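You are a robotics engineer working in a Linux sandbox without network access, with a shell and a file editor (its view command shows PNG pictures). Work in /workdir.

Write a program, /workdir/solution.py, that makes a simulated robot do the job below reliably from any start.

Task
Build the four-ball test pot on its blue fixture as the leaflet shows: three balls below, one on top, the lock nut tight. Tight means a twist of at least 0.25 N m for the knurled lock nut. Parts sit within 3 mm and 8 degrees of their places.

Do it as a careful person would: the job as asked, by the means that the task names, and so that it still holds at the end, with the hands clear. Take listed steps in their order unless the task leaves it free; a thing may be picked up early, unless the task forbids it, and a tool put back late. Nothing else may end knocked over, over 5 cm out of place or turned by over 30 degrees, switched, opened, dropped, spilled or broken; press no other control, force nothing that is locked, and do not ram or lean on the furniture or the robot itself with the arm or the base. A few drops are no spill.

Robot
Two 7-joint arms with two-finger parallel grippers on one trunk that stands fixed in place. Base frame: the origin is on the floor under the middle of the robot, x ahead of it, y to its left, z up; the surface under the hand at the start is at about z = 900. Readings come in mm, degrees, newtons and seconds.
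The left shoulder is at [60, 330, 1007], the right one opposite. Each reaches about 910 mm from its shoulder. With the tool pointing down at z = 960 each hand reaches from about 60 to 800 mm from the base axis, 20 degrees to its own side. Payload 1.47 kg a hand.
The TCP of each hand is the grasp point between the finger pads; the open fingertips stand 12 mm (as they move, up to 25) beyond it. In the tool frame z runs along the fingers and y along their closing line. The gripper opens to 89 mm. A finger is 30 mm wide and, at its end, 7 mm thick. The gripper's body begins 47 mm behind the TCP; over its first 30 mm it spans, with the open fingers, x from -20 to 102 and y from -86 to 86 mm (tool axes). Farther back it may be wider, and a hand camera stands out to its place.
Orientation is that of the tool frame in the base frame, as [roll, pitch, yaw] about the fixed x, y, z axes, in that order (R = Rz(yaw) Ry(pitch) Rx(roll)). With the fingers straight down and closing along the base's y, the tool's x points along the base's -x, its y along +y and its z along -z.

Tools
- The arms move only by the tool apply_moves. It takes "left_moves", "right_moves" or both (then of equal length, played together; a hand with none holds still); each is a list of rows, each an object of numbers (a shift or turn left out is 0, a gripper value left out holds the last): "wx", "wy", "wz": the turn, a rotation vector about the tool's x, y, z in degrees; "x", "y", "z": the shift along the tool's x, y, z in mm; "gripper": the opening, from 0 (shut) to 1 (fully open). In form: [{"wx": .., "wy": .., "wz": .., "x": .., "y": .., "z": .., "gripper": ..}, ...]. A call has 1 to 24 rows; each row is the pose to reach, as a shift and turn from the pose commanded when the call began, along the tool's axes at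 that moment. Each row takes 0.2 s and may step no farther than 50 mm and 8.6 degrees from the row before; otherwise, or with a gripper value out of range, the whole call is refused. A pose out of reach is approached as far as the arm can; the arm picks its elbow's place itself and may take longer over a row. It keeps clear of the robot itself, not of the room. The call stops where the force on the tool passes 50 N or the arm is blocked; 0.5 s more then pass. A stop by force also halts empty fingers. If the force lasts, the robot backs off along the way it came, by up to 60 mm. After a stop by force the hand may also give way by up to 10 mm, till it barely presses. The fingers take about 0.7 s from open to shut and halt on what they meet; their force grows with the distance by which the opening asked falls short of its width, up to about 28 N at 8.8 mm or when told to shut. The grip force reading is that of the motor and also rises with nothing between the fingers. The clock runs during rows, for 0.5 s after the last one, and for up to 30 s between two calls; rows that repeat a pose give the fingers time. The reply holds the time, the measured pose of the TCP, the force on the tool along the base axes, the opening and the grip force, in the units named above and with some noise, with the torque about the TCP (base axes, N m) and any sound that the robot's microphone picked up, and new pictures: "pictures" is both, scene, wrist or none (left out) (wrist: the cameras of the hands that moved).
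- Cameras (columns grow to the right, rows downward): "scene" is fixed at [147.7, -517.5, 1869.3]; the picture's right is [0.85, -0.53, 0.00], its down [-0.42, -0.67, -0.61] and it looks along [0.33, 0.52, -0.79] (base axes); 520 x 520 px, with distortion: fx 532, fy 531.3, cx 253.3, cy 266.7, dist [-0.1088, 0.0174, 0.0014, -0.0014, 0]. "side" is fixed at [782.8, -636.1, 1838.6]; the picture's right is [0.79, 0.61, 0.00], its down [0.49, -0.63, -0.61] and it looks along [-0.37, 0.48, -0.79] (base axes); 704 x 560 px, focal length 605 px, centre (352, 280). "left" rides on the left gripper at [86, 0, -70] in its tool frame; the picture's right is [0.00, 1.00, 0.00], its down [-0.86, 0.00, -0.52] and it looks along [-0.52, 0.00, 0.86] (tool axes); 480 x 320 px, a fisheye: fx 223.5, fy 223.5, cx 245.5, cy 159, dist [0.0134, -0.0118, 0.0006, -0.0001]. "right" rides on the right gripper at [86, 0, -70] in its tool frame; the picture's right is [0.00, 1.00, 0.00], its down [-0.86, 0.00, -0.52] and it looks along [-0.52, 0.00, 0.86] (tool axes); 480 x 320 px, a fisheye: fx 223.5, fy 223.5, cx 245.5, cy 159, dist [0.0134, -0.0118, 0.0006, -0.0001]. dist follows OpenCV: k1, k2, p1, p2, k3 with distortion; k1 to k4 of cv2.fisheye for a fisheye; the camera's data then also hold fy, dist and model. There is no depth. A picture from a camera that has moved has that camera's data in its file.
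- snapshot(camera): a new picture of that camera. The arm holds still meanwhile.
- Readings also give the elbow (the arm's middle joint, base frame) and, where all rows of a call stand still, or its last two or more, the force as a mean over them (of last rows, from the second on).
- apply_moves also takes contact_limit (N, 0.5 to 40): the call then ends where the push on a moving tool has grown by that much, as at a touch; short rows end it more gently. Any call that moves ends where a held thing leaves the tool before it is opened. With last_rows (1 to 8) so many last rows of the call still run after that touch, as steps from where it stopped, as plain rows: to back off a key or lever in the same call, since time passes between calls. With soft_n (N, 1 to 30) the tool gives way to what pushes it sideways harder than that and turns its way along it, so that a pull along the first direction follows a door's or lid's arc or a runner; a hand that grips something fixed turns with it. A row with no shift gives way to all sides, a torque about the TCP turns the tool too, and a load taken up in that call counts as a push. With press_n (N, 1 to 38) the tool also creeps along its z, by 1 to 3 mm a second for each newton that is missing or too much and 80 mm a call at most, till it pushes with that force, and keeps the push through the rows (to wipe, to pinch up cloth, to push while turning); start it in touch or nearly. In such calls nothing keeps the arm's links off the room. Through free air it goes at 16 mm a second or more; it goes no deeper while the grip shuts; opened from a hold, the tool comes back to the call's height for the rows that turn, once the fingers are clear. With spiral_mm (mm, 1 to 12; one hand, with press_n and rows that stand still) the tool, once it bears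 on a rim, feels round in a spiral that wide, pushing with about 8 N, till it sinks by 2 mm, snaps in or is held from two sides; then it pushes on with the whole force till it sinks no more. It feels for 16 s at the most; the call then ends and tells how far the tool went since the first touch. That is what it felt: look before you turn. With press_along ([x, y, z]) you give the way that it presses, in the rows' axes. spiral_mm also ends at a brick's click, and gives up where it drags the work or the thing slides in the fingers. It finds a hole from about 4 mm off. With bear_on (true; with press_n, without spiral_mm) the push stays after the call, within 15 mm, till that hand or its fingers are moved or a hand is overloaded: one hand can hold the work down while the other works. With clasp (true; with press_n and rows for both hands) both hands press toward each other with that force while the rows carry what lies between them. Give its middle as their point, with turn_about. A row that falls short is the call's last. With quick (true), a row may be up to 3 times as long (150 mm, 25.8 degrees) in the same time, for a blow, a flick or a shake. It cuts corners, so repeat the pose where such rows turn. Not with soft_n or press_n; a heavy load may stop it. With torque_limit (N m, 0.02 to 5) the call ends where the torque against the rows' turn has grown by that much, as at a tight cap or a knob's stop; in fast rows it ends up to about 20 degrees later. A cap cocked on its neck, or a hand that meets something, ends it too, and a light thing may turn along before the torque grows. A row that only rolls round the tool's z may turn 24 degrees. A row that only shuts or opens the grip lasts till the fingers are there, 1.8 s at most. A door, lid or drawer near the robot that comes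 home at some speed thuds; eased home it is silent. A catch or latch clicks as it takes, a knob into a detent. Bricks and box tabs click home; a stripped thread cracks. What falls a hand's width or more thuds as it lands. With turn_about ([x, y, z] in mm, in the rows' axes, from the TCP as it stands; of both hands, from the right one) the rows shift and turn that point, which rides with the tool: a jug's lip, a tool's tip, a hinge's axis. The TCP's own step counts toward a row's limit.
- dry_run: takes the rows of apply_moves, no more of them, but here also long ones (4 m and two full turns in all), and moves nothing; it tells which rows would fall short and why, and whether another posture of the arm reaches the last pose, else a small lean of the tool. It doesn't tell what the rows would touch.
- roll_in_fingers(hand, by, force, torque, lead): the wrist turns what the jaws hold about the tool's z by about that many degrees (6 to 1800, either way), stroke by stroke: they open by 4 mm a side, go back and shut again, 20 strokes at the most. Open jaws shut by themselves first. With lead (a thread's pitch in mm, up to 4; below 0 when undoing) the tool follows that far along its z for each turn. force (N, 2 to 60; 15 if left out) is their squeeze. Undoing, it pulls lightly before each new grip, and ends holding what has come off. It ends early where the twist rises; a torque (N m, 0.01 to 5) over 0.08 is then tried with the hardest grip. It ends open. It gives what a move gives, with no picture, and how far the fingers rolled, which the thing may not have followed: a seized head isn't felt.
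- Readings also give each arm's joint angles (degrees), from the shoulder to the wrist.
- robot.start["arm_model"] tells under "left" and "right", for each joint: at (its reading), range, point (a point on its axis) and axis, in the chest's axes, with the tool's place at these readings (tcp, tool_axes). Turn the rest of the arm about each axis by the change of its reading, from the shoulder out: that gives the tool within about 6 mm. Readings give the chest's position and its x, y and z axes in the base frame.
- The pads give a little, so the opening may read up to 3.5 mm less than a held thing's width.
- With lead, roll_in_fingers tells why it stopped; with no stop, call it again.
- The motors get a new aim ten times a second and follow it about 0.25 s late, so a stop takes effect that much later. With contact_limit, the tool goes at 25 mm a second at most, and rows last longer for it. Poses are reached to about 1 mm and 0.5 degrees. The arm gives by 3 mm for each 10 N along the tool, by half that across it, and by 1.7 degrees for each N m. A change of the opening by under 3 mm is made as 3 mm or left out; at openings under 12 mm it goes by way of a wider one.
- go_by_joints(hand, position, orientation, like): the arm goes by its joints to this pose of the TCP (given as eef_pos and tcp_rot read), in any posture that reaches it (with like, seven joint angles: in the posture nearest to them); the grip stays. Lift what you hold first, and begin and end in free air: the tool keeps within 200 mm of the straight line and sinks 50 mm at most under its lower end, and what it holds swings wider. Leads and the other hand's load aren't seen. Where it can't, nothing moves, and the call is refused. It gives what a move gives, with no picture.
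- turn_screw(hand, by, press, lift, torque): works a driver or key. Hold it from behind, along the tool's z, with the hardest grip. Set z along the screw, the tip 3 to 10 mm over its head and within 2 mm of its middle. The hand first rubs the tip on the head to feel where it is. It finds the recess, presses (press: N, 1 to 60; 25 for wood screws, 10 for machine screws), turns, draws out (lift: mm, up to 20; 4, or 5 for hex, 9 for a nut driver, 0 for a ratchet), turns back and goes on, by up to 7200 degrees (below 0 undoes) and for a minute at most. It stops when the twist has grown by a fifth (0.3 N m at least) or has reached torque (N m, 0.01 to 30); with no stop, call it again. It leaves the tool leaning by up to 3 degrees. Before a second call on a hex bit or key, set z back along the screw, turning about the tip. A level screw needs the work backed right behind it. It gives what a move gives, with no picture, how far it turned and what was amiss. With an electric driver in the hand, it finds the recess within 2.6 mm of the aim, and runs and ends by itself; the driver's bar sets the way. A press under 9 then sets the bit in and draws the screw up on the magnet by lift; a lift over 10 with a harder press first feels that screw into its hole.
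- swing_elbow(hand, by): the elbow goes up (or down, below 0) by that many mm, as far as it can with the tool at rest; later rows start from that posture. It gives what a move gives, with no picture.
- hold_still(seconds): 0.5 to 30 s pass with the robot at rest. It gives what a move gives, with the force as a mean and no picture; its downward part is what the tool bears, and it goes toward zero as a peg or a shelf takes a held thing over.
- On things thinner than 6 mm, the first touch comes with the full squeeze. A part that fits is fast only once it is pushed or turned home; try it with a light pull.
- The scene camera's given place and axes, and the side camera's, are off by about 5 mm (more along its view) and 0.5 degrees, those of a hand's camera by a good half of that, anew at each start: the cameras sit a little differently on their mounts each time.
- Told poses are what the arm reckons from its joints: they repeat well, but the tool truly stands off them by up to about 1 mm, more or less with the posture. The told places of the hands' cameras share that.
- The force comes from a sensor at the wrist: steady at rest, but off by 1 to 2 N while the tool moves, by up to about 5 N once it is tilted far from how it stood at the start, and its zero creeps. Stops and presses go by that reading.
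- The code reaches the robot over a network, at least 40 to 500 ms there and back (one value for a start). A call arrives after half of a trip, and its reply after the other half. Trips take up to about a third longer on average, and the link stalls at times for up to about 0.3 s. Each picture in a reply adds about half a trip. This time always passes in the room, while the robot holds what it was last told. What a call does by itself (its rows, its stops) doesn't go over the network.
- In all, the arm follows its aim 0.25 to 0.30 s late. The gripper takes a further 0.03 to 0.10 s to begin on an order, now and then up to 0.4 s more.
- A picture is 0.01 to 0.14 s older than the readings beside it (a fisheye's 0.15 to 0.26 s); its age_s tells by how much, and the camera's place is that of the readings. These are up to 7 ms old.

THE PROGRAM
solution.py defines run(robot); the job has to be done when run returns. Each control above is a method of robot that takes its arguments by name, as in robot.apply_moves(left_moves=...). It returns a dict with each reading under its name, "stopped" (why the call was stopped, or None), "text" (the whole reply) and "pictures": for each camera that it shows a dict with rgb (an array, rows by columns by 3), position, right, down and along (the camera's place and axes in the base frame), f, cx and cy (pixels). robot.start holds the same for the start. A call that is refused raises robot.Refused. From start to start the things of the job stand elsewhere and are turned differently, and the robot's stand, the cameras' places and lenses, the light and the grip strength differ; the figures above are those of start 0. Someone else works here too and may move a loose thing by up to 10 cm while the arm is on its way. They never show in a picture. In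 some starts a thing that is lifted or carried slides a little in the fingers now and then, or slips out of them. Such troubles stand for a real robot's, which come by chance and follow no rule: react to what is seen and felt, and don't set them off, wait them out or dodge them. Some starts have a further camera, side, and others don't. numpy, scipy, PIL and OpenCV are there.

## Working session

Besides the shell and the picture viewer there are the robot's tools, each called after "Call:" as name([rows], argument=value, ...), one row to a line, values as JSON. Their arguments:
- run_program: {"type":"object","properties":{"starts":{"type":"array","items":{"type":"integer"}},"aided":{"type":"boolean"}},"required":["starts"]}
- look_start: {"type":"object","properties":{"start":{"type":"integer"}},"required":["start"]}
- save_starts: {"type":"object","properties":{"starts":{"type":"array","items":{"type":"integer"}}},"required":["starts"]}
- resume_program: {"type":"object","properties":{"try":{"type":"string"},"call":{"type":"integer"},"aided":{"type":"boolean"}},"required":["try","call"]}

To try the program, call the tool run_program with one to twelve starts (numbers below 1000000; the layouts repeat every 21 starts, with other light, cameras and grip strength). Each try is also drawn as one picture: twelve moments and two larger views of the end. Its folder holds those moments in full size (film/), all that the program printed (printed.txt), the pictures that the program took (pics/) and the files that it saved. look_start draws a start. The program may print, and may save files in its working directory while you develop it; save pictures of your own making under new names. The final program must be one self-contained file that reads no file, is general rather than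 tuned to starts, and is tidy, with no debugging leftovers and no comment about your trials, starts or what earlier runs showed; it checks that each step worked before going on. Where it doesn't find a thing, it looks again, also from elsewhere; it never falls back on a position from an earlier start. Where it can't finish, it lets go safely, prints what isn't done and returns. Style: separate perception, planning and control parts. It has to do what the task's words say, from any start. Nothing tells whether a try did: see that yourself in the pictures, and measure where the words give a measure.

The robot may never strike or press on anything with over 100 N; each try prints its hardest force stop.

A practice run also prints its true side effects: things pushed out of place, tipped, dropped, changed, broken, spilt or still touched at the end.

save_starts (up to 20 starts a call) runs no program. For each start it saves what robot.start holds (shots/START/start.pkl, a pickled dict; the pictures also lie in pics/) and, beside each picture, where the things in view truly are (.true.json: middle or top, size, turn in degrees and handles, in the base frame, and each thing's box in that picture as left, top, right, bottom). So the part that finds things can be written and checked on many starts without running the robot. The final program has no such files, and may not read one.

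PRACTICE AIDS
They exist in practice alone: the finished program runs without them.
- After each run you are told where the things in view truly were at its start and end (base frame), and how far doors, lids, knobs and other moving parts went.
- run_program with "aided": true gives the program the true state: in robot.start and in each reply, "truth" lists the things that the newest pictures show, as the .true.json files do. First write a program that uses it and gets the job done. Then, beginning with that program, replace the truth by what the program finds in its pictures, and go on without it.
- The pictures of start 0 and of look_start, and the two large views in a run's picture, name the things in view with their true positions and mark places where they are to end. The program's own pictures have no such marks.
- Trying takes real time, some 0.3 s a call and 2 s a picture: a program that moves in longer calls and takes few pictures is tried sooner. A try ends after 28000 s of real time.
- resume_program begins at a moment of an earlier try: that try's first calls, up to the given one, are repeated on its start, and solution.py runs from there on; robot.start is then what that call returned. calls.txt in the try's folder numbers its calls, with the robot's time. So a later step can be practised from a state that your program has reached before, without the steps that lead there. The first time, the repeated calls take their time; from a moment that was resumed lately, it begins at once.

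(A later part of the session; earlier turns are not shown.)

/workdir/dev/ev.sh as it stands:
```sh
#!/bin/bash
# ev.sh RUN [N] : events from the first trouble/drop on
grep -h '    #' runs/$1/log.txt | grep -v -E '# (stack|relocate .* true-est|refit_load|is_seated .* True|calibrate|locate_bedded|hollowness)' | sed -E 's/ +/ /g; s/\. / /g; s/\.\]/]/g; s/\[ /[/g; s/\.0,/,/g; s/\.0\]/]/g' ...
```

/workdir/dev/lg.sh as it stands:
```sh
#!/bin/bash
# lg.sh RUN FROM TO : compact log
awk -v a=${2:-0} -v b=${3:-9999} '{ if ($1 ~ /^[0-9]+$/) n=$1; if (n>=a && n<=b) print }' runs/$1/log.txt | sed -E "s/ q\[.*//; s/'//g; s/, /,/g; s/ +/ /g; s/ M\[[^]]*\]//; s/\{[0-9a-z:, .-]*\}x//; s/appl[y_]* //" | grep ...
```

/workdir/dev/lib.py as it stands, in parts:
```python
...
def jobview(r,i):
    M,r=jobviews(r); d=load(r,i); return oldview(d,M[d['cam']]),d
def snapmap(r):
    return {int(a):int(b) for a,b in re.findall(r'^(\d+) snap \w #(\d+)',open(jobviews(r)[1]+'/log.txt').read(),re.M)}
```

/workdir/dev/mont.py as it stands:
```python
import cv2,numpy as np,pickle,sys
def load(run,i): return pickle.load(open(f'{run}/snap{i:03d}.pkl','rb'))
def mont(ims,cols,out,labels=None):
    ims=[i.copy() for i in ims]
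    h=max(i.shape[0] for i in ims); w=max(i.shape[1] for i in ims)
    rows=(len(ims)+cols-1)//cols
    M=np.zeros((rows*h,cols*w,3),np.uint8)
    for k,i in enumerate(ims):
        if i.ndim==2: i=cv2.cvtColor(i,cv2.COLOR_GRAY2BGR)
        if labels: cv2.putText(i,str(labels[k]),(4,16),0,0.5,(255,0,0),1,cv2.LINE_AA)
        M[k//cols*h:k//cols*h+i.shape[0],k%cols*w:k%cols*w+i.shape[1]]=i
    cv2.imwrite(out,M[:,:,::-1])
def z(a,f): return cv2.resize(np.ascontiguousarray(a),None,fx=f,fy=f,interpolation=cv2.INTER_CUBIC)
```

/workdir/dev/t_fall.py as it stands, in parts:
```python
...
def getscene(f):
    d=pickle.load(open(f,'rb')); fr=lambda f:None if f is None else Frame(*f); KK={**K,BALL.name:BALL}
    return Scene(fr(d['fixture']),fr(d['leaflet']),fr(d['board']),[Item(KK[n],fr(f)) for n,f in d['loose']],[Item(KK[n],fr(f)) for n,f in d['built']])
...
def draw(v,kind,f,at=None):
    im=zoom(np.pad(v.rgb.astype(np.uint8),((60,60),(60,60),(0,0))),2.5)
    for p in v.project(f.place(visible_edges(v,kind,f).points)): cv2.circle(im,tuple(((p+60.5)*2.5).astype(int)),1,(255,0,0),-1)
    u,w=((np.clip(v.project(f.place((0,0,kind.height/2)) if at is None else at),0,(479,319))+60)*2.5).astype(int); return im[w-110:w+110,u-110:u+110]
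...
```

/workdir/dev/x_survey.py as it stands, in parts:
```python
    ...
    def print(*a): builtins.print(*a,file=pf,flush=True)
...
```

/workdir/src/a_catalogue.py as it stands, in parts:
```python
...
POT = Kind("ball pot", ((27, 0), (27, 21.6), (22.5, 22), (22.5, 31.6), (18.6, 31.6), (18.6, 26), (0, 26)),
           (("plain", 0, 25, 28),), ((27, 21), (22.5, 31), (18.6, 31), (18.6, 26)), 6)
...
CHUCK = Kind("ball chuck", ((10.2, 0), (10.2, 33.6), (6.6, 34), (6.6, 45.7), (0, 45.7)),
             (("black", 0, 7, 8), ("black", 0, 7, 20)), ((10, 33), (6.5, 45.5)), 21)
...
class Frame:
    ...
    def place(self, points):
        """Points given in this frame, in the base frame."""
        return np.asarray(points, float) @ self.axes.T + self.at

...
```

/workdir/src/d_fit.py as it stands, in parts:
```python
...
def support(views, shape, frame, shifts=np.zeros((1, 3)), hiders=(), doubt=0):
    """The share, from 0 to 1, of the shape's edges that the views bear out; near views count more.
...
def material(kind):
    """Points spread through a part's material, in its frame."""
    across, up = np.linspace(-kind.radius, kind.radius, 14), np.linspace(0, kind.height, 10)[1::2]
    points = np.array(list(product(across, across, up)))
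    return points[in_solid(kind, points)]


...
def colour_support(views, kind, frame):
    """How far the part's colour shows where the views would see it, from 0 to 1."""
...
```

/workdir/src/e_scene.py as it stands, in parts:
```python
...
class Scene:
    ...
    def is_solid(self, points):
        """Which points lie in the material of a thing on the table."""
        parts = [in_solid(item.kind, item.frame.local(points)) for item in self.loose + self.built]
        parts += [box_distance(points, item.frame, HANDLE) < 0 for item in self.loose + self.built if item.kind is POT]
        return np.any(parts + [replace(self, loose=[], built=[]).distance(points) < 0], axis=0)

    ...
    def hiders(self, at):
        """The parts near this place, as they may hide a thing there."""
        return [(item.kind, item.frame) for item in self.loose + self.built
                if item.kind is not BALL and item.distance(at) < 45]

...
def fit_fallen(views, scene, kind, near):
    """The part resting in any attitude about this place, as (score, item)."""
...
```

Call:
run_program(starts=[140,141,142,143], aided=true)

```text
start 140: the program ran to its end; ended at 1034 s after 542 calls; force stops 0; side effects: none; picture: runs/035_start140/film.png
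truly, at the start (base frame, mm): bronze thrust disc middle [560.0, 235.0, 904.0], turned -10.0 degrees; steel ball pot middle [641.0, 131.0, 916.0], turned 139.0 degrees; black ball cup middle [409.0, -1.0, 906.0], turned 124.0 degrees; steel test ball middle [809.0, -239.0, 906.0], turned -56.0 degrees; steel test ball middle [680.0, -174.0, 906.0], turned -129.0 degrees; steel test ball middle [634.0, -219.0, 906.0], turned -158.0 degrees; steel test ball middle [506.0, -383.0, 906.0], turned 32.0 degrees; brass clamp ring middle [477.0, -181.0, 905.0], turned 169.0 degrees; black ball chuck middle [661.0, -289.0, 923.0], turned 95.0 degrees; green splash collar middle [728.0, -90.0, 906.0], turned 142.0 degrees; knurled lock nut middle [499.0, -47.0, 918.0], turned -169.0 degrees; ball board middle [540.0, -250.0, 908.0], turned -90.0 degrees
truly, at the end (base frame, mm): bronze thrust disc middle [640.0, -30.0, 916.0], turned -31.0 degrees; steel ball pot middle [641.0, -63.0, 937.0], turned -90.0 degrees; black ball cup middle [641.0, -30.0, 953.0], turned 126.0 degrees; steel test ball middle [637.0, -37.0, 957.0], turned -11.0 degrees; steel test ball middle [647.0, -31.0, 957.0], turned -99.0 degrees; steel test ball middle [640.0, -31.0, 968.0], turned 94.0 degrees; steel test ball middle [637.0, -24.0, 957.0], turned 85.0 degrees; brass clamp ring middle [640.0, -31.0, 960.0], turned -54.0 degrees; black ball chuck middle [640.0, -28.0, 992.0], turned 118.0 degrees; green splash collar middle [641.0, -30.0, 976.0], turned 150.0 degrees; knurled lock nut middle [640.0, -30.0, 962.0], turned -175.0 degrees; pressure gauge middle [545.0, 530.0, 930.0], turned -90.0 degrees; peg board middle [545.0, 600.0, 911.0], turned -90.0 degrees; ball board middle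 [540.0, -250.0, 908.0], turned -90.0 degrees
Trouble: the ball pot is not in its place.
Trouble: the ball pot is not where it was.
Trouble: the ball cup was dropped.
Trouble: the test ball was dropped.
Trouble: the clamp ring is not in its place.
Trouble: the fingers met something on their way to the clamp ring.
Trouble: the test ball was dropped.
The test pot is built and its lock nut is tight.
clock 1034.3

start 141: the program ran to its end; ended at 1480 s after 682 calls; force stops 0; side effects: none; picture: runs/035_start141/film.png
truly, at the start (base frame, mm): bronze thrust disc middle [488.0, 253.0, 904.0], turned 21.0 degrees; steel ball pot middle [681.0, 252.0, 916.0], turned 108.0 degrees; black ball cup middle [572.0, 183.0, 906.0], turned 155.0 degrees; steel test ball middle [404.0, 135.0, 906.0], turned -106.0 degrees; steel test ball middle [678.0, -243.0, 906.0], turned -19.0 degrees; steel test ball middle [686.0, -143.0, 906.0], turned -75.0 degrees; steel test ball middle [647.0, -211.0, 906.0], turned 55.0 degrees; brass clamp ring middle [319.0, -50.0, 905.0], turned 56.0 degrees; black ball chuck middle [649.0, -112.0, 923.0], turned -4.0 degrees; green splash collar middle [820.0, -158.0, 906.0], turned -30.0 degrees; knurled lock nut middle [694.0, 107.0, 918.0], turned 83.0 degrees; ball board middle [490.0, -150.0, 908.0], turned -90.0 degrees
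truly, at the end (base frame, mm): bronze thrust disc middle [590.0, 70.0, 916.0], turned 5.0 degrees; steel ball pot middle [591.0, 37.0, 937.0], turned -90.0 degrees; black ball cup middle [591.0, 70.0, 953.0], turned -118.0 degrees; steel test ball middle [598.0, 70.0, 957.0], turned -153.0 degrees; brass clamp ring middle [590.0, 70.0, 960.0], turned 46.0 degrees; black ball chuck middle [587.0, 81.0, 991.0], turned 16.0 degrees; green splash collar middle [590.0, 70.0, 976.0], turned -8.0 degrees; knurled lock nut middle [591.0, 70.0, 962.0], turned 74.0 degrees; pressure gauge middle [495.0, 630.0, 930.0], turned -90.0 degrees; copper gasket middle [495.0, 688.0, 917.0], turned -90.0 degrees; peg board middle [495.0, 700.0, 911.0], turned -90.0 degrees; ball board middle [490.0, -150.0, 908.0], turned -90.0 degrees
Trouble: the ball cup was dropped.
Trouble: the test ball was dropped.
Trouble: the test ball was dropped.
Trouble: the clamp ring was dropped.
Trouble: the ball chuck is not in its place.
Trouble: the ball chuck was not found.
Trouble: the ball chuck was not found.
Trouble: the ball chuck was not found.
Trouble: the ball chuck was not found.
Trouble: the ball chuck was not found.
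Not done: ball chuck.
clock 1479.5

start 142: the program ran to its end; ended at 788 s after 529 calls; force stops 0; side effects: pot ball1 on the floor; picture: runs/035_start142/film.png
truly, at the start (base frame, mm): bronze thrust disc middle [681.0, -205.0, 904.0], turned 45.0 degrees; steel ball pot middle [466.0, -26.0, 916.0], turned 52.0 degrees; black ball cup middle [426.0, 219.0, 906.0], turned 131.0 degrees; steel test ball middle [440.0, -156.0, 906.0], turned 127.0 degrees; steel test ball middle [427.0, -397.0, 906.0], turned 84.0 degrees; steel test ball middle [581.0, -191.0, 906.0], turned -84.0 degrees; steel test ball middle [457.0, -408.0, 906.0], turned -164.0 degrees; brass clamp ring middle [561.0, -316.0, 905.0], turned -9.0 degrees; black ball chuck middle [382.0, -261.0, 923.0], turned -148.0 degrees; green splash collar middle [649.0, -372.0, 906.0], turned 13.0 degrees; knurled lock nut middle [754.0, -422.0, 918.0], turned 99.0 degrees; ball board middle [490.0, -300.0, 908.0], turned -90.0 degrees
truly, at the end (base frame, mm): bronze thrust disc middle [591.0, -80.0, 916.0], turned 66.0 degrees; steel ball pot middle [590.0, -112.0, 937.0], turned -91.0 degrees; black ball cup middle [590.0, -80.0, 953.0], turned 68.0 degrees; steel test ball middle [-85.0, -1278.0, 6.0], turned 90.0 degrees; steel test ball middle [587.0, -86.0, 957.0], turned -113.0 degrees; brass clamp ring middle [590.0, -80.0, 960.0], turned 14.0 degrees; black ball chuck middle [382.0, -261.0, 923.0], turned -148.0 degrees; green splash collar middle [649.0, -372.0, 906.0], turned 13.0 degrees; knurled lock nut middle [754.0, -422.0, 918.0], turned 99.0 degrees; pressure gauge middle [495.0, 480.0, 930.0], turned -90.0 degrees; copper gasket middle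 [495.0, 538.0, 917.0], turned -90.0 degrees; peg board middle [495.0, 550.0, 911.0], turned -90.0 degrees; ball board middle [490.0, -300.0, 908.0], turned -90.0 degrees; steel vessel head middle [610.0, 540.0, 925.0], turned -96.0 degrees
Trouble: the thrust disc was dropped.
Trouble: the ball cup was dropped.
Trouble: a ball is missing from the cup.
Trouble: the test ball was not found.
Trouble: the test ball was not found.
Trouble: no hand can take the test ball.
Trouble: no hand can take the test ball.
Trouble: no hand can take the test ball.
Trouble: no hand can take the test ball.
Trouble: no hand can take the test ball.
Trouble: no hand can take the test ball.
Trouble: no hand can take the test ball.
Trouble: no hand can take the test ball.
Trouble: no hand can take the test ball.
Trouble: no hand can take the test ball.
Trouble: no hand can take the test ball.
Not done: test ball, lock nut, splash collar, ball chuck.
clock 787.8

start 143: the program ran to its end; ended at 860 s after 403 calls; force stops 0; side effects: none; picture: runs/035_start143/film.png
truly, at the start (base frame, mm): bronze thrust disc middle [583.0, -229.0, 904.0], turned 27.0 degrees; steel ball pot middle [686.0, -32.0, 916.0], turned 118.0 degrees; black ball cup middle [475.0, -39.0, 906.0], turned -168.0 degrees; steel test ball middle [422.0, -94.0, 906.0], turned 176.0 degrees; steel test ball middle [398.0, -64.0, 906.0], turned -47.0 degrees; steel test ball middle [707.0, -154.0, 906.0], turned 2.0 degrees; steel test ball middle [450.0, -227.0, 906.0], turned -16.0 degrees; brass clamp ring middle [411.0, -381.0, 905.0], turned -131.0 degrees; black ball chuck middle [663.0, -163.0, 923.0], turned 137.0 degrees; green splash collar middle [619.0, -327.0, 906.0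], turned -91.0 degrees; knurled lock nut middle [756.0, -401.0, 918.0], turned -84.0 degrees; ball board middle [385.0, -195.0, 908.0], turned -52.0 degrees
truly, at the end (base frame, mm): bronze thrust disc middle [590.0, -30.0, 916.0], turned 15.0 degrees; steel ball pot middle [757.0, -56.0, 916.0], turned -8.0 degrees; black ball cup middle [475.0, -39.0, 906.0], turned -168.0 degrees; steel test ball middle [422.0, -94.0, 906.0], turned 176.0 degrees; steel test ball middle [398.0, -64.0, 906.0], turned -47.0 degrees; steel test ball middle [707.0, -154.0, 906.0], turned 2.0 degrees; steel test ball middle [450.0, -227.0, 906.0], turned -16.0 degrees; brass clamp ring middle [411.0, -381.0, 905.0], turned -131.0 degrees; black ball chuck middle [663.0, -163.0, 923.0], turned 137.0 degrees; green splash collar middle [619.0, -327.0, 906.0], turned -91.0 degrees; knurled lock nut middle [756.0, -401.0, 918.0], turned -84.0 degrees; pressure gauge middle [495.0, 530.0, 930.0], turned -90.0 degrees; peg board middle [495.0, 600.0, 911.0], turned -90.0 degrees; ball board middle [385.0, -195.0, 908.0], turned -52.0 degrees; steel vessel head middle [610.0, 590.0, 925.0], turned -96.0 degrees
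Trouble: the thrust disc is not in its place.
Trouble: the ball pot was dropped.
Trouble: the ball pot was not found.
Trouble: the ball pot was not found.
Trouble: the ball pot was not found.
Trouble: the ball pot was not found.
Trouble: the ball pot was not found.
Not done: ball pot, ball cup, test ball, test ball, test ball, clamp ring, test ball, lock nut, splash collar, ball chuck.
clock 860.4
```

```bash
cd /workdir; W=230 dev/ev.sh 035_start143 70; echo; W=230 dev/ev.sh 035_start141 400 | grep -A45 "DROP ball chuck"
```

```text
 # TODO {0, 1, 4, 6, 8}
@0/0 c0
 # locate_parts ring[410 -380] disc[583 -228] collar[618 -326] cup[474 -39] nut[756 -399] chuck[662 -162] pot[701 -61]
 # locate_balls 0.75[420 -91 900] 0.70[450 -226 900] 0.58[396 -62 900] 0.47[706 -154 900] 0.27[168 -82 900] 0.26[168 -61 900]
@0/0 c45
 # DROP thrust disc left 50
 # TROUBLE the thrust disc was dropped [588.2 -53.6 1005.6]
@1/0 c57
 # is_seated thrust disc False
 # TROUBLE the thrust disc is not in its place [589.97 -29.95 899.98]
@0/0 c59
 # locate_parts cup[474 -39] pot[700 -60] chuck[662 -162]
 # fit_fallen thrust disc near [589 -75 924] s0.47 mid [588.97 -76.27 916.25] T0 true [590, -77, 916]T0
 # fit_fallen thrust disc near [609 -79 924] s0.17 mid [590.85 -78.01 924.11] T30 true [590, -77, 916]T0
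 # fit_fallen thrust disc near [593 -95 924] s0.13 mid [590.46 -80 934.82] T26 true [590, -77, 916]T0
 # fit_fallen thrust disc near [593 -55 924] s0.25 mid [589.05 -76.68 914.69] T1 true [590, -77, 916]T0
 # fit_fallen thrust disc near [589 -76 916] s0.45 mid [589.16 -76.58 916.25] T0 true [590, -77, 916]T0
 # AROUND [589.97 -29.95 899.98] snaps 22 30 | disc[590,-77,916]T0 pot[686,-32,916]T0 cup[475,-39,906]T0 ball[422,-94,906]T0 ball[707,-154,906]T0 chuck[663,-163,923]T0
@0/0 c77
 # plan_any_grasp thrust disc T0 right az60 lean0->0.0 gap66 cost20
@1/1 c106
 # DROP ball pot left 61
 # TROUBLE the ball pot was dropped [617.6 -41.2 995.3]
@1/0 c118
 # locate_parts cup[474 -39] chuck[662 -163]
 # fit_fallen ball pot near [457 -198 924] s0.25 mid [440.92 -205.35 932.22] T38 true [757, -56, 916]T180
 # fit_fallen ball pot near [453 -178 924] s0.16 mid [438.43 -188.43 926 ] T145 true [757, -56, 916]T180
 # fit_fallen ball pot near [485 -38 924] s0.13 mid [483.35 -39.28 926.2 ] T30 true [757, -56, 916]T180
 # fit_fallen ball pot near [505 -34 924] s0.14 mid [483.52 -37.78 925.76] T30 true [757, -56, 916]T180
 # fit_fallen ball pot near [465 -34 924] s0.11 mid [477.24 -42.4 928.55] T66 true [757, -56, 916]T180
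 # fit_fallen ball pot near [441 -205 932] s0.06 mid [425.6 -211.09 937.36] T103 true [757, -56, 916]T180
 # fit_fallen ball pot near [438 -188 926] s0.05 mid [433.33 -188.6 931.37] T69 true [757, -56, 916]T180
 # fit_fallen ball pot near [484 -38 926] s0.08 mid [474.2 -41.77 930.87] T46 true [757, -56, 916]T180
 # AROUND [617.6 -41.2 995.3] snaps 35 49 | disc[590,-30,916]T0 pot[757,-56,916]T180 cup[475,-39,906]T0 ball[707,-154,906]T0 chuck[663,-163,923]T0
@1/1 c150
 # locate_parts ring[410 -379] collar[618 -326] cup[474 -40] nut[755 -399] chuck[662 -161]
 # fit_fallen ball pot near [729 -59 910] s0.18 mid [724.24 -50.28 915.8 ] T180 true [757, -56, 916]T180
 # fit_fallen ball pot near [977 -199 910] s0.13 mid [981.89 -200.17 930.57] T80 true [757, -56, 916]T180
 # fit_fallen ball pot near [753 -387 944] s0.20 mid [755.81 -381.8 951.8 ] T180 true [757, -56, 916]T180
 # fit_fallen ball pot near [477 -35 924] s0.13 mid [490.42 -37.99 927.8 ] T0 true [757, -56, 916]T180
 # fit_fallen ball pot near [817 -27 964] s0.22 mid [817.59 -31.54 967.82] T100 true [757, -56, 916]T180
 # fit_fallen ball pot near [818 -32 968] s0.19 mid [816.9 -34.72 968.98] T68 true [757, -56, 916]T180
 # fit_fallen ball pot near [756 -382 952] s0.11 mid [749.91 -391.31 951.8 ] T0 true [757, -56, 916]T180
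 # fit_fallen ball pot near [724 -50 916] s0.15 mid [724.31 -51.56 914.77] T176 true [757, -56, 916]T180
 # TROUBLE the ball pot was not found
@1/1 c200
 # locate_parts ring[411 -380] collar[619 -327] cup[474 -39] nut[756 -400] chuck[663 -162]
 # fit_fallen ball pot near [729 -55 910] s0.27 mid [724.04 -51.27 915.8 ] T180 true [757, -56, 916]T180
 # fit_fallen ball pot near [185 105 924] s0.26 mid [165.18 102.48 928.45] T135 true [757, -56, 916]T180
 # fit_fallen ball pot near [477 -43 924] s0.11 mid [481.77 -50.64 926.66] T93 true [757, -56, 916]T180
 # fit_fallen ball pot near [821 -43 964] s0.25 mid [811.14 -33.65 964.57] T106 true [757, -56, 916]T180
 # fit_fallen ball pot near [1001 133 984] s0.12 mid [997.36 138.51 1038.2 ] T76 true [757, -56, 916]T180
 # fit_fallen ball pot near [724 -51 916] s0.16 mid [724.62 -51.66 915.8 ] T180 true [757, -56, 916]T180
 # fit_fallen ball pot near [165 102 928] s0.06 mid [164.29 113.93 930.41] T113 true [757, -56, 916]T180
 # fit_fallen ball pot near [811 -34 965] s0.16 mid [800.55 -29.56 937.86] T73 true [757, -56, 916]T180
 # TROUBLE the ball pot was not found
@1/1 c251
 # locate_parts collar[619 -327] ring[411 -380] cup[473 -39] nut[756 -400] chuck[662 -162]
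 # fit_fallen ball pot near [733 -59 910] s0.31 mid [724.48 -51.34 915.8 ] T180 true [757, -56, 916]T180
 # fit_fallen ball pot near [189 41 924] s0.27 mid [175.8 49.62 933.68] T39 true [757, -56, 916]T180
 # fit_fallen ball pot near [761 -387 944] s0.21 mid [764.97 -383.16 951.8 ] T0 true [757, -56, 916]T180
 # fit_fallen ball pot near [477 -39 924] s0.14 mid [470.46 -43.55 927.8 ] T0 true [757, -56, 916]T180
 # fit_fallen ball pot near [1001 133 944] s0.13 mid [1002.31 142.38 923.23] T38 true [757, -56, 916]T180
 # fit_fallen ball pot near [724 -51 916] s0.15 mid [723.87 -51.34 915.8 ] T180 true [757, -56, 916]T180
 # fit_fallen ball pot near [176 50 934] s0.06 mid [165.95 60 930.93] T115 true [757, -56, 916]T180
 # fit_fallen ball pot near [765 -383 952] s0.11 mid [751.52 -391.14 951.8 ] T0 true [757, -56, 916]T180
 # TROUBLE the ball pot was not found
@1/1 c300
 # locate_parts ring[410 -380] collar[618 -327] cup[474 -40] nut[755 -400] chuck[662 -162]
 # fit_fallen ball pot near [725 -59 910] s0.18 mid [725.27 -51.92 915.8 ] T180 true [757, -56, 916]T180

 # DROP ball chuck left 22
 # TROUBLE the ball chuck was dropped [595.4 74.2 1059.1]
@11/10 c434
 # holds_chuck False s0.17 T6.6 dz0.5 col0.54 n3 true-est [5.72 -19.54 12.98] tilt 0
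 # TROUBLE the ball chuck is not in its place [590.01 70.01 899.92]
@10/9 c440
 # locate_parts 
 # fit_fallen ball chuck near [777 1 964] s0.22 mid [770.82 1.72 953.37] T119 true [596, 51, 1005]T0 [587, 81, 991]T77
 # fit_fallen ball chuck near [585 33 924] s0.05 mid [583.14 20.18 948 ] T127 true [596, 51, 1005]T0 [587, 81, 991]T77
 # fit_fallen ball chuck near [605 37 924] s0.16 mid [595.93 50.94 1004.85] T0 true [596, 51, 1005]T0 [587, 81, 991]T77
 # fit_fallen ball chuck near [781 -19 964] s0.22 mid [770.86 -4.51 952.72] T118 true [596, 51, 1005]T0 [587, 81, 991]T77
 # fit_fallen ball chuck near [593 13 924] s0.06 mid [584.8 8.75 944.07] T96 true [596, 51, 1005]T0 [587, 81, 991]T77
 # fit_fallen ball chuck near [771 2 953] s0.10 mid [782.86 1.96 952.5 ] T95 true [596, 51, 1005]T0 [587, 81, 991]T77
 # fit_fallen ball chuck near [596 51 1005] s0.18 mid [589.03 65.51 993.37] T91 true [596, 51, 1005]T0 [587, 81, 991]T77
 # AROUND [590.01 70.01 899.92] snaps 114 125 | disc[590,70,916]T0 pot[591,37,937]T0 cup[591,70,953]T0 ball[598,70,957]T141 ball[587,77,957]T40 ball[587,64,957]T51 ball[590,70,968]T2 ring[590,70,960]T0 chuck[596,51,1005]T0 collar[
@10/10 c465
 # locate_parts 
 # fit_fallen ball chuck near [173 -7 924] s0.17 mid [162.09 0.52 918.8 ] T133 true [596, 51, 1005]T0 [587, 81, 991]T77
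 # fit_fallen ball chuck near [173 41 924] s0.13 mid [160.82 51.56 917.37] T134 true [596, 51, 1005]T0 [587, 81, 991]T77
 # fit_fallen ball chuck near [789 -3 964] s0.15 mid [778.21 5.61 965.57] T100 true [596, 51, 1005]T0 [587, 81, 991]T77
 # fit_fallen ball chuck near [597 33 924] s0.12 mid [607.37 26.96 931.55] T54 true [596, 51, 1005]T0 [587, 81, 991]T77
 # fit_fallen ball chuck near [793 97 984] s0.13 mid [789.86 93.14 984.72] T78 true [596, 51, 1005]T0 [587, 81, 991]T77
 # fit_fallen ball chuck near [162 1 919] s0.04 mid [148.01 5.07 907.37] T79 true [596, 51, 1005]T0 [587, 81, 991]T77
 # fit_fallen ball chuck near [778 6 966] s0.12 mid [781.27 -5.71 968.5 ] T24 true [596, 51, 1005]T0 [587, 81, 991]T77
 # fit_fallen ball chuck near [790 93 985] s0.11 mid [790.26 90.82 986.19] T102 true [596, 51, 1005]T0 [587, 81, 991]T77
 # TROUBLE the ball chuck was not found
@10/10 c515
 # locate_parts 
 # fit_fallen ball chuck near [173 -95 924] s0.14 mid [167.94 -102.66 922.22] T135 true [596, 51, 1005]T0 [587, 81, 991]T77
 # fit_fallen ball chuck near [173 -71 924] s0.13 mid [165.84 -77.21 920.01] T133 true [596, 51, 1005]T0 [587, 81, 991]T77
 # fit_fallen ball chuck near [785 1 964] s0.13 mid [787.16 3.48 983.38] T77 true [596, 51, 1005]T0 [587, 81, 991]T77
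 # fit_fallen ball chuck near [581 109 924] s0.08 mid [573.82 117.44 926.64] T148 true [596, 51, 1005]T0 [587, 81, 991]T77
 # fit_fallen ball chuck near [793 89 984] s0.08 mid [785.26 88.39 984.58] T95 true [596, 51, 1005]T0 [587, 81, 991]T77
 # fit_fallen ball chuck near [168 -103 922] s0.04 mid [155.35 -112.8 917.9 ] T117 true [596, 51, 1005]T0 [587, 81, 991]T77
 # TROUBLE the ball chuck was not found
@10/10 c553
 # locate_parts 
 # fit_fallen ball chuck near [177 37 924] s0.17 mid [167.8 24.11 919.94] T140 true [596, 51, 1005]T0 [587, 81, 991]T77
 # fit_fallen ball chuck near [177 9 924] s0.14 mid [166.99 17.05 918.59] T140 true [596, 51, 1005]T0 [587, 81, 991]T77
 # fit_fallen ball chuck near [785 -3 964] s0.15 mid [770.08 0.64 945.76] T122 true [596, 51, 1005]T0 [587, 81, 991]T77
 # fit_fallen ball chuck near [601 37 924] s0.12 mid [601.41 25.62 938.98] T70 true [596, 51, 1005]T0 [587, 81, 991]T77
 # fit_fallen ball chuck near [553 69 924] s0.07 mid [545.95 59.48 933.11] T56 true [596, 51, 1005]T0 [587, 81, 991]T77
 # fit_fallen ball chuck near [168 24 920] s0.04 mid [153.3 17.59 914.07] T82 true [596, 51, 1005]T0 [587, 81, 991]T77
 # fit_fallen ball chuck near [770 1 946] s0.11 mid [780.28 4.32 960.84] T123 true [596, 51, 1005]T0 [587, 81, 991]T77
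 # TROUBLE the ball chuck was not found
@10/10 c593
```

```bash
cd /workdir; cat dev/t_fall.py; cat dev/lib.py; W=200 dev/lg.sh 035_start143 118 200 | grep -v "fit_fallen\|locate_parts" | head -70
```

```text
from lib import *
import state
K={k.name:k for k in TURNED_PARTS}
def getscene(f):
    d=pickle.load(open(f,'rb')); fr=lambda f:None if f is None else Frame(*f); KK={**K,BALL.name:BALL}
    return Scene(fr(d['fixture']),fr(d['leaflet']),fr(d['board']),[Item(KK[n],fr(f)) for n,f in d['loose']],[Item(KK[n],fr(f)) for n,f in d['built']])
def cases(pat):
    for r in sorted(glob.glob(f'runs/{pat}')):
        for c in pickle.load(open(r+'/cases.pkl','rb')):
            if c['truth']: yield r,c,[jobview(r,i)[0] for i in range(*c['snaps'])],getscene(f"{r}/state{c['call']}.pkl")
def draw(v,kind,f,at=None):
    im=zoom(np.pad(v.rgb.astype(np.uint8),((60,60),(60,60),(0,0))),2.5)
    for p in v.project(f.place(visible_edges(v,kind,f).points)): cv2.circle(im,tuple(((p+60.5)*2.5).astype(int)),1,(255,0,0),-1)
    u,w=((np.clip(v.project(f.place((0,0,kind.height/2)) if at is None else at),0,(479,319))+60)*2.5).astype(int); return im[w-110:w+110,u-110:u+110]
if __name__=='__main__':
    ims=[];lab=[]
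    for r,c,V,sc in cases(sys.argv[1]):
        kind=K[c['kind']]; t=c['truth']; t0=time.time(); tc=np.array(t['centre'],float)
        if len(sys.argv)>2 and sys.argv[2] not in kind.name: continue
        sp=spot_fallen(V,sc,kind,(c['at'][:2]-190,c['at'][:2]+190)); o=[];best=None
        for at in sp:
            near=views_of(V,at,3); s,f=fit_fallen(near,sc,kind,at); f=f.frame; mid=f.place((0,0,kind.height/2))
            o.append(f"[d{np.linalg.norm((at-tc)[:2]):.0f} s{s:.2f} e{np.linalg.norm(mid-tc):.1f} T{f.tilt:.0f}]")
            if best is None or s>best[0]: best=(s,f,near)
        print(r[-2:],kind.name,'T',t['tilt'],' '.join(o),f'{time.time()-t0:.0f}s',flush=True)
        if best: ims.append(draw(best[2][0],kind,best[1])); lab.append(f"{r[-2:]} {t['tilt']} {best[1].tilt:.0f}")
    mont(ims,7,'v/b.png',lab)
import sys,glob,pickle,time,json
sys.path.insert(0,'/workdir/dev')
from mont import mont,load,z as zoom
import numpy as np
np.set_printoptions(suppress=True,linewidth=200,precision=2)
for _f in sorted(glob.glob('/workdir/src/*.py')): exec(compile(open(_f).read(),_f,'exec'))
def oldview(d,mount=None):
    return View(d,d['cam'],Frame(np.array(d['tcp']),Rotation.from_euler('xyz',d['rot'],degrees=True).as_matrix()),d['gap'],np.zeros(6) if mount is None else mount)
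def runviews(r,mounts=None):
    mounts=mounts or {h:np.zeros(6) for h in HANDS}
    D=[pickle.load(open(f,'rb')) for f in sorted(glob.glob(r+'/snap*.pkl'))]
    return [oldview(d,mounts[d['cam']]) for d in D if d['cam'] in HANDS],D
import re,os
def calviews(r):
    f=r+'/notes.txt' if os.path.exists(r+'/notes.txt') else r+'/printed.txt'
    cal=[np.array(m.split(),float) for m in re.findall(r'cal \d+ \[(.*?)\]',open(f).read())]
    V,D=runviews(r,dict(zip(HANDS,cal)))
    th={}
    for d in D:
        for t in d['truth'] or []: th[(t['name'],tuple(np.round(t['centre'])))]=t
    return V,D,list(th.values())
def jobviews(r):
    r='/workdir/runs/'+r if not r.startswith(('runs','/')) else r
    M={h:(pickle.load(open(f'{r}/mount_{h}.pkl','rb')) if os.path.exists(f'{r}/mount_{h}.pkl') else np.zeros(6)) for h in HANDS}
    return M,r
def jobview(r,i):
    M,r=jobviews(r); d=load(r,i); return oldview(d,M[d['cam']]),d
def snapmap(r):
    return {int(a):int(b) for a,b in re.findall(r'^(\d+) snap \w #(\d+)',open(jobviews(r)[1]+'/log.txt').read(),re.M)}
118 210.3 r 1x{gripper: 0.74} > [617.6,-41.2,995.3] [180.0,-5.0,44.3] g65.6 gf0.0 F[0.3,0.4,0.0] 
 # TROUBLE the ball pot was dropped [617.6 -41.2 995.3]
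 # ADV built 1 checked 0 call 118
119 211.5 r 2x{x: 4.79,z: -54.79} > [617.7,-41.5,1049.7] [180.0,-5.0,44.3] g65.6 gf0.0 F[0.2,0.3,-0.1] 
120 212.7 r 1x{gripper: 1.0} > [617.7,-41.4,1050.1] [180.0,-5.0,44.3] g88.4 gf0.1 F[0.2,0.3,0.3] 
121 214.0 r 3x{x: -41.9,y: -12.86,z: 0.55,wx: -0.74,wy: -4.96,wz: 16.92} > [578.5,-61.5,1045.5] [179.9,0.1,27.2] g88.4 gf0.0 F[0.3,0.3,0.2] 
 # stack disc[ 0. -0. 16.]
123 216.0 go_by r > [605.9,24.7,1045.4] [180.0,0.2,27.4] g88.4 gf0.1 F[0.0,0.6,0.1] 
 # stack disc[ 0. -0. 16.]
125 218.4 go_by r > [492.8,-34.1,1045.6] [180.0,0.1,27.4] g88.4 gf0.1 F[0.2,0.8,0.4] 
 # stack disc[ 0. -0. 16.]
127 220.0 go_by r > [551.7,-146.9,1046.0] [-179.9,0.1,27.4] g88.4 gf0.1 F[0.3,0.1,0.2] 
129 222.4 go_by r > [664.4,-88.3,1045.7] [180.0,0.2,27.4] g88.4 gf0.1 F[0.1,0.4,0.3] 
 # stack disc[ 0. -0. 16.]
131 248.3 go_by r > [471.4,-133.2,1000.7] [-179.8,-0.1,-71.9] g88.4 gf0.0 F[0.2,0.6,0.4] 
133 251.4 go_by r > [369.3,-174.7,1000.7] [-180.0,-0.1,18.0] g88.4 gf0.2 F[0.1,0.2,0.1] 
135 254.7 go_by r > [410.6,-277.5,1000.7] [-179.9,-0.1,107.9] g88.4 gf0.0 F[0.3,0.4,0.3] 
137 264.0 go_by r > [466.2,-115.3,994.8] [179.8,-0.1,-69.3] g88.4 gf0.0 F[0.0,0.3,0.3] 
139 267.1 go_by r > [365.4,-161.2,994.5] [179.9,-0.2,20.6] g88.4 gf0.0 F[0.1,0.4,0.2] 
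141 270.5 go_by r > [411.3,-261.8,994.3] [179.9,-0.2,110.6] g88.4 gf0.1 F[0.1,0.4,0.2] 
143 280.1 go_by r > [491.8,39.9,994.2] [179.9,-0.2,-55.3] g88.4 gf0.0 F[-0.1,0.0,0.6] 
145 283.1 go_by r > [405.7,-29.4,993.9] [179.9,-0.1,34.7] g88.4 gf0.0 F[0.2,0.3,0.3] 
147 286.5 go_by r > [474.8,-115.1,994.6] [-179.9,-0.2,124.7] g88.4 gf0.1 F[0.0,0.4,0.4] 
 # AROUND [617.6 -41.2 995.3] snaps 35 49 | disc[590.0,-30.0,916.0]T0 pot[757.0,-56.0,916.0]T180 cup[475.0,-39.0,906.0]T0 ball[707.0,-154.0,906.0]T0 chuck[663.0,-163.0,923.0]T0
 # ADV built 1 checked 0 call 148
149 294.2 go_by r > [536.7,-59.6,983.9] [-179.9,0.3,29.6] g88.4 gf0.0 F[0.1,0.3,0.3] 
 # stack disc[ 0. -0. 16.]
 # is_seated thrust disc True
 # ADV built 1 checked 1 call 150
151 296.8 go_by r > [299.9,-450.2,1150.2] [-179.8,-0.2,0.1] g88.4 gf0.1 F[0.5,0.4,0.4] 
152 299.4 go_by l > [520.1,120.4,1200.3] [-179.9,-58.0,-0.1] g62.4 gf0.1 F[-0.1,-1.0,1.9] 
153 300.8 l 1x{gripper: 1.0} > [520.0,120.3,1200.0] [-179.9,-58.0,-0.2] g88.7 gf0.0 F[-0.4,-1.0,1.7] 
155 303.1 go_by l > [318.1,103.7,1075.5] [179.8,-0.1,40.2] g88.7 gf0.1 F[-0.4,0.4,0.5] 
157 305.3 go_by l > [318.8,344.3,1075.4] [179.9,0.1,40.2] g88.7 gf0.1 F[-0.4,0.4,0.6] 
159 307.5 go_by l > [519.1,343.9,1075.0] [-179.8,0.0,40.1] g88.7 gf0.0 F[-0.5,0.0,0.6] 
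161 310.1 go_by l > [684.7,316.6,1059.5] [179.9,-14.9,40.0] g88.7 gf0.1 F[-0.3,0.2,1.2] 
163 313.0 go_by l > [685.2,76.2,1059.3] [179.9,-14.9,39.9] g88.7 gf0.1 F[-0.4,0.2,1.3] 
165 315.3 go_by l > [518.8,104.4,1075.8] [179.9,-0.1,39.9] g88.7 gf0.1 F[-0.4,0.2,0.5] 
167 318.4 go_by l > [299.9,450.3,1150.1] [-180.0,0.0,0.3] g88.7 gf0.0 F[-0.4,0.4,0.5] 
168 321.1 go_by r > [520.0,-119.6,1200.0] [179.6,-57.9,0.0] g88.4 gf0.0 F[0.7,0.9,-0.8] 
169 322.1 r 1x{gripper: 1.0} > [519.6,-119.5,1200.2] [179.7,-58.0,0.0] g88.4 gf0.1 F[0.7,0.8,-0.8] 
171 324.5 go_by r > [318.4,-76.1,1075.4] [179.9,-0.2,39.9] g88.4 gf0.0 F[-0.3,-0.1,0.7] 
173 326.6 go_by r > [318.2,-315.9,1075.6] [180.0,-0.2,40.0] g88.4 gf0.1 F[-0.1,0.3,0.7] 
175 328.8 go_by r > [518.9,-316.2,1074.9] [180.0,0.0,40.0] g88.4 gf0.1 F[0.1,0.1,0.4] 
177 330.8 go_by r > [685.5,-344.7,1059.4] [179.9,-15.1,40.2] g88.4 gf0.0 F[-0.3,0.2,0.0] 
179 332.6 go_by r > [685.3,-103.7,1059.4] [179.9,-14.7,40.0] g88.4 gf0.0 F[0.0,0.4,0.2] 
181 334.2 go_by r > [518.2,-76.2,1076.4] [-180.0,-0.3,40.0] g88.4 gf0.2 F[-0.1,-0.1,0.9] 
 # stack disc[ 0. -0. 16.]
183 365.4 go_by r > [722.7,0.3,1041.5] [179.9,-30.0,-18.4] g88.4 gf0.0 F[0.6,0.3,-0.2] 
185 367.8 go_by r > [723.7,-68.0,1041.4] [-180.0,-29.8,21.6] g88.4 gf0.0 F[0.1,0.3,-0.2] 
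187 370.4 go_by r > [769.8,-119.8,1041.2] [-179.8,-30.2,61.4] g88.4 gf0.1 F[-0.8,0.4,0.4] 
189 379.9 go_by r > [708.8,-319.0,1020.2] [-179.9,-0.1,-94.4] g88.4 gf0.2 F[-0.3,0.2,0.9] 
191 383.0 go_by r > [701.0,-325.8,1020.1] [-180.0,-0.1,-4.3] g88.4 gf0.1 F[0.0,0.4,0.8] 
193 386.3 go_by r > [700.3,-436.4,1020.4] [180.0,-0.1,85.8] g88.4 gf0.0 F[0.0,0.4,0.8] 
195 396.5 go_by r > [653.9,-15.9,984.7] [180.0,0.1,-67.2] g88.4 gf0.0 F[-0.1,0.2,0.6] 
 # stack disc[ 0. -0. 16.]
197 399.6 go_by r > [649.9,-25.9,984.2] [179.9,0.0,22.7] g88.4 gf0.1 F[-0.2,0.5,0.6] 
 # stack disc[ 0. -0. 16.]
199 402.9 go_by r > [700.1,-124.3,984.1] [179.9,0.0,112.8] g88.4 gf0.0 F[-0.1,0.3,0.5] 
 # TROUBLE the ball pot was not found
 # ADV built 1 checked 1 call 200
```

```bash
cd /workdir; cat > dev/t_tmp.py <<'E'
from t_fall import *
r='035_start143'; sm=snapmap(r); sc=getscene(f'runs/{r}/state150.pkl')
V=[jobview(r,sm[c])[0] for c in (196,198,200)]
s,it=fit_fallen(V,sc,POT,np.array([724,-50,916.])); f=it.frame
print(s,it.middle,f.tilt,f.yaw,support(V,POT,f,hiders=sc.hiders(f.at),doubt=60),colour_support(V,POT,f))
ims=[draw(v,POT,f) for v in V]
r='035_start141'; sm=snapmap(r); sc=getscene(f'runs/{r}/state440.pkl')
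print([k for k in sm if 440<k<466])
ks=[k for k in sm if 440<k<466][-4:-1] if 0 else [k for k in sm if 440<k<464][-3:]
V=[jobview(r,sm[c])[0] for c in ks]
s,it=fit_fallen(V,sc,CHUCK,np.array([596,51,1005.])); f=it.frame
print(s,it.middle,f.tilt,f.yaw,support(V,CHUCK,f,hiders=sc.hiders(f.at),doubt=60),colour_support(V,CHUCK,f),sc.is_solid(f.place(material(CHUCK))).mean())
ims+=[draw(v,CHUCK,f) for v in V]
mont(ims,3,'v/b.png',list('abcdef'))
E
python3 dev/t_tmp.py; W=200 dev/lg.sh 035_start141 434 466 | grep -v "fit_fallen\|locate_parts" | cut -c1-170| sed -E 's/disc.*ring[^ ]* [^ ]* [^ ]*//' | head -70
```

```text
0.14900913758837878 [724.2  -51.57 915.8 ] 180.0 -7.999999999999994 [0.23] 0.3278726830506653
[443, 445, 447, 449, 451, 453, 455, 457, 459, 461, 463, 465]
0.18227050029663228 [589.05  65.52 993.33] 91.39900377960777 98.65318505974945 [0.19] 0.9420191906421839 0.0
434 934.7 r 1x{x: 3.33,z: -36.59,wy: 5.0} > [596.0,74.9,1093.8] [179.9,-10.0,35.2] g32.5 gf0.1 F[0.8,0.3,-0.9] 
 # ADV built 11 checked 10 call 434
435 938.5 go_by r > [513.6,87.0,1060.0] [179.9,-0.1,-52.9] g32.5 gf0.1 F[0.5,0.1,-0.6] 
 # stack  chuck[ 
437 942.0 go_by r > [512.9,75.9,1060.5] [179.9,0.0,37.0] g32.5 gf0.0 F[0.5,0.1,-0.6] 
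 # stack  chuck[ 
439 945.8 go_by r > [585.0,-7.2,1060.5] [179.9,0.0,127.3] g32.5 gf0.0 F[0.5,0.2,-0.7] 
 # stack  chuck[ 
 # holds_chuck False s0.17 T6.6 dz0.5 col0.54 n3 true-est [ 5.72 -19.54 12.98] tilt 0
 # TROUBLE the ball chuck is not in its place [590.01 70.01 899.92]
 # ADV built 10 checked 9 call 440
441 949.0 r 1x{gripper: 1.0} > [585.0,-7.1,1060.5] [179.9,0.1,127.2] g88.8 gf0.1 F[0.5,0.2,-0.7] 
442 952.0 go_by r > [555.2,43.7,1045.6] [179.9,0.0,37.2] g88.8 gf0.2 F[0.6,0.0,-0.4] 
 # stack  chuck[ 
444 954.2 r 2x{x: 27.36,y: -63.66,z: 16.12,wy: 15.0} > [538.5,110.9,1030.3] [-179.8,-14.9,37.0] g88.8 gf0.0 F[0.9,0.5,-0.7] 
 # stack  chuck[-
446 956.5 go_by r > [466.0,56.3,1046.2] [179.8,-0.2,37.1] g88.8 gf0.0 F[0.5,-0.1,-0.9] 
448 958.5 go_by r > [542.8,-45.7,1045.7] [-179.9,-0.1,37.0] g88.8 gf0.0 F[0.9,0.1,-0.6] 
450 960.6 go_by r > [614.9,9.3,1028.9] [-179.9,-14.6,36.9] g88.8 gf0.0 F[0.7,0.2,-0.7] 
 # stack  chuck[-
452 977.0 go_by r > [720.5,-39.9,1023.6] [-179.9,-30.1,-40.0] g88.8 gf0.0 F[0.8,0.8,-1.3] 
454 980.1 go_by r > [674.0,27.3,1039.1] [179.9,-14.8,24.9] g88.8 gf0.1 F[0.9,0.3,-0.7] 
 # stack  chuck[-
456 983.5 go_by r > [706.4,-9.3,1024.2] [179.9,-30.1,90.0] g88.8 gf0.0 F[0.8,0.3,-0.4] 
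458 991.4 go_by r > [519.9,69.1,1073.7] [-179.9,-0.2,-54.7] g88.8 gf0.0 F[0.4,0.3,-0.6] 
 # stack  chuck[-
460 995.0 go_by r > [518.5,59.0,1072.9] [179.9,-0.2,35.4] g88.8 gf0.0 F[0.6,0.1,-0.7] 
 # stack  chuck[-
462 998.7 go_by r > [588.5,-26.8,1072.7] [-180.0,0.0,125.3] g88.8 gf0.1 F[0.6,0.1,-0.6] 
 # stack  chuck[-
 # AROUND [590.01 70.01 899.92] snaps 114 125 | disc[590.0,70.0,916.0]T0 pot[591.0,37.0,937.0]T0 cup[591.0,70.0,953.0]T0 ball[598.0,70.0,957.0]T141 ball[587.0,77.0,957.0]
 # ADV built 10 checked 9 call 463
464 1004.3 go_by r > [600.8,10.3,1037.4] [-179.9,0.0,100.4] g88.8 gf0.0 F[0.4,0.0,-0.7] 
 # stack  chuck[-
 # is_seated splash collar True
 # ADV built 10 checked 10 call 465
466 1008.4 go_by r > [300.0,-450.5,1150.0] [-180.0,-0.1,-0.1] g88.8 gf0.2 F[0.5,0.2,-0.8] 
```

View /workdir/v/b.png

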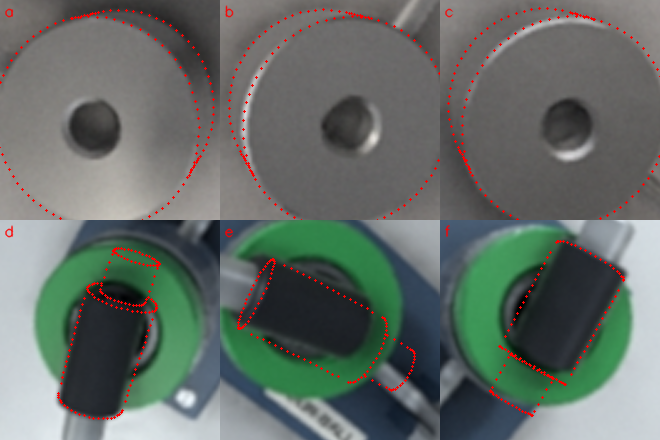

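```bash
cd /workdir; cat > dev/t_agree.py <<'E'
import re,glob,numpy as np
rows=[]
for f in sorted(glob.glob('runs/0[23]*/log.txt')):
    prev=[]
    for l in open(f):
        m=re.search(r'fit_fallen (.*?) near \[(.*?)\] s([\d.]+) mid \[(.*?)\] T(\d+) true (.*)',l)
        if not m: continue
        k=m[1]; near=np.array(m[2].split(),float); s=float(m[3]); mid=np.array(m[4].split(),float); T=int(m[5])
        tr=[(np.array(a.split(','),float),int(t)) for a,t in re.findall(r'\[(.*?)\]T(\d+)',m[6])]
        g=[p for p in prev[-8:] if p[0]==k and np.abs(p[1]-near).max()<0.51]
        if g and tr:
            err=min(np.linalg.norm(a-mid) for a,t in tr); good=err<(38 if 'pot' in k else 5)
            rows.append((good,np.linalg.norm(g[-1][1]-mid),abs(g[-1][2]-T),s,k,f[5:17],T,[t for a,t in tr]))
        prev.append((k,mid,T))
print(len(rows),sum(r[0] for r in rows))
for r in sorted(rows,key=lambda r:(r[0],r[3])):
    if (not r[0] and r[3]>0.1 and r[1]<7) or (r[0] and r[3]<0.24): print(r[0],'d%.1f dT%d s%.2f'%r[1:4],*r[4:])
E
python3 dev/t_agree.py
```

```text
86 54
False d2.8 dT24 s0.11 ball chuck 035_start141 102 [0, 77]
False d3.5 dT32 s0.19 ball pot 035_start143 68 [180]
True d1.6 dT4 s0.15 ball pot 035_start143 176 [180]
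True d0.6 dT0 s0.15 ball pot 035_start143 180 [180]
True d0.7 dT0 s0.16 ball pot 035_start143 180 [180]
True d1.3 dT0 s0.16 ball pot 035_start143 180 [180]
True d0.7 dT0 s0.18 ball pot 035_start143 180 [180]
```

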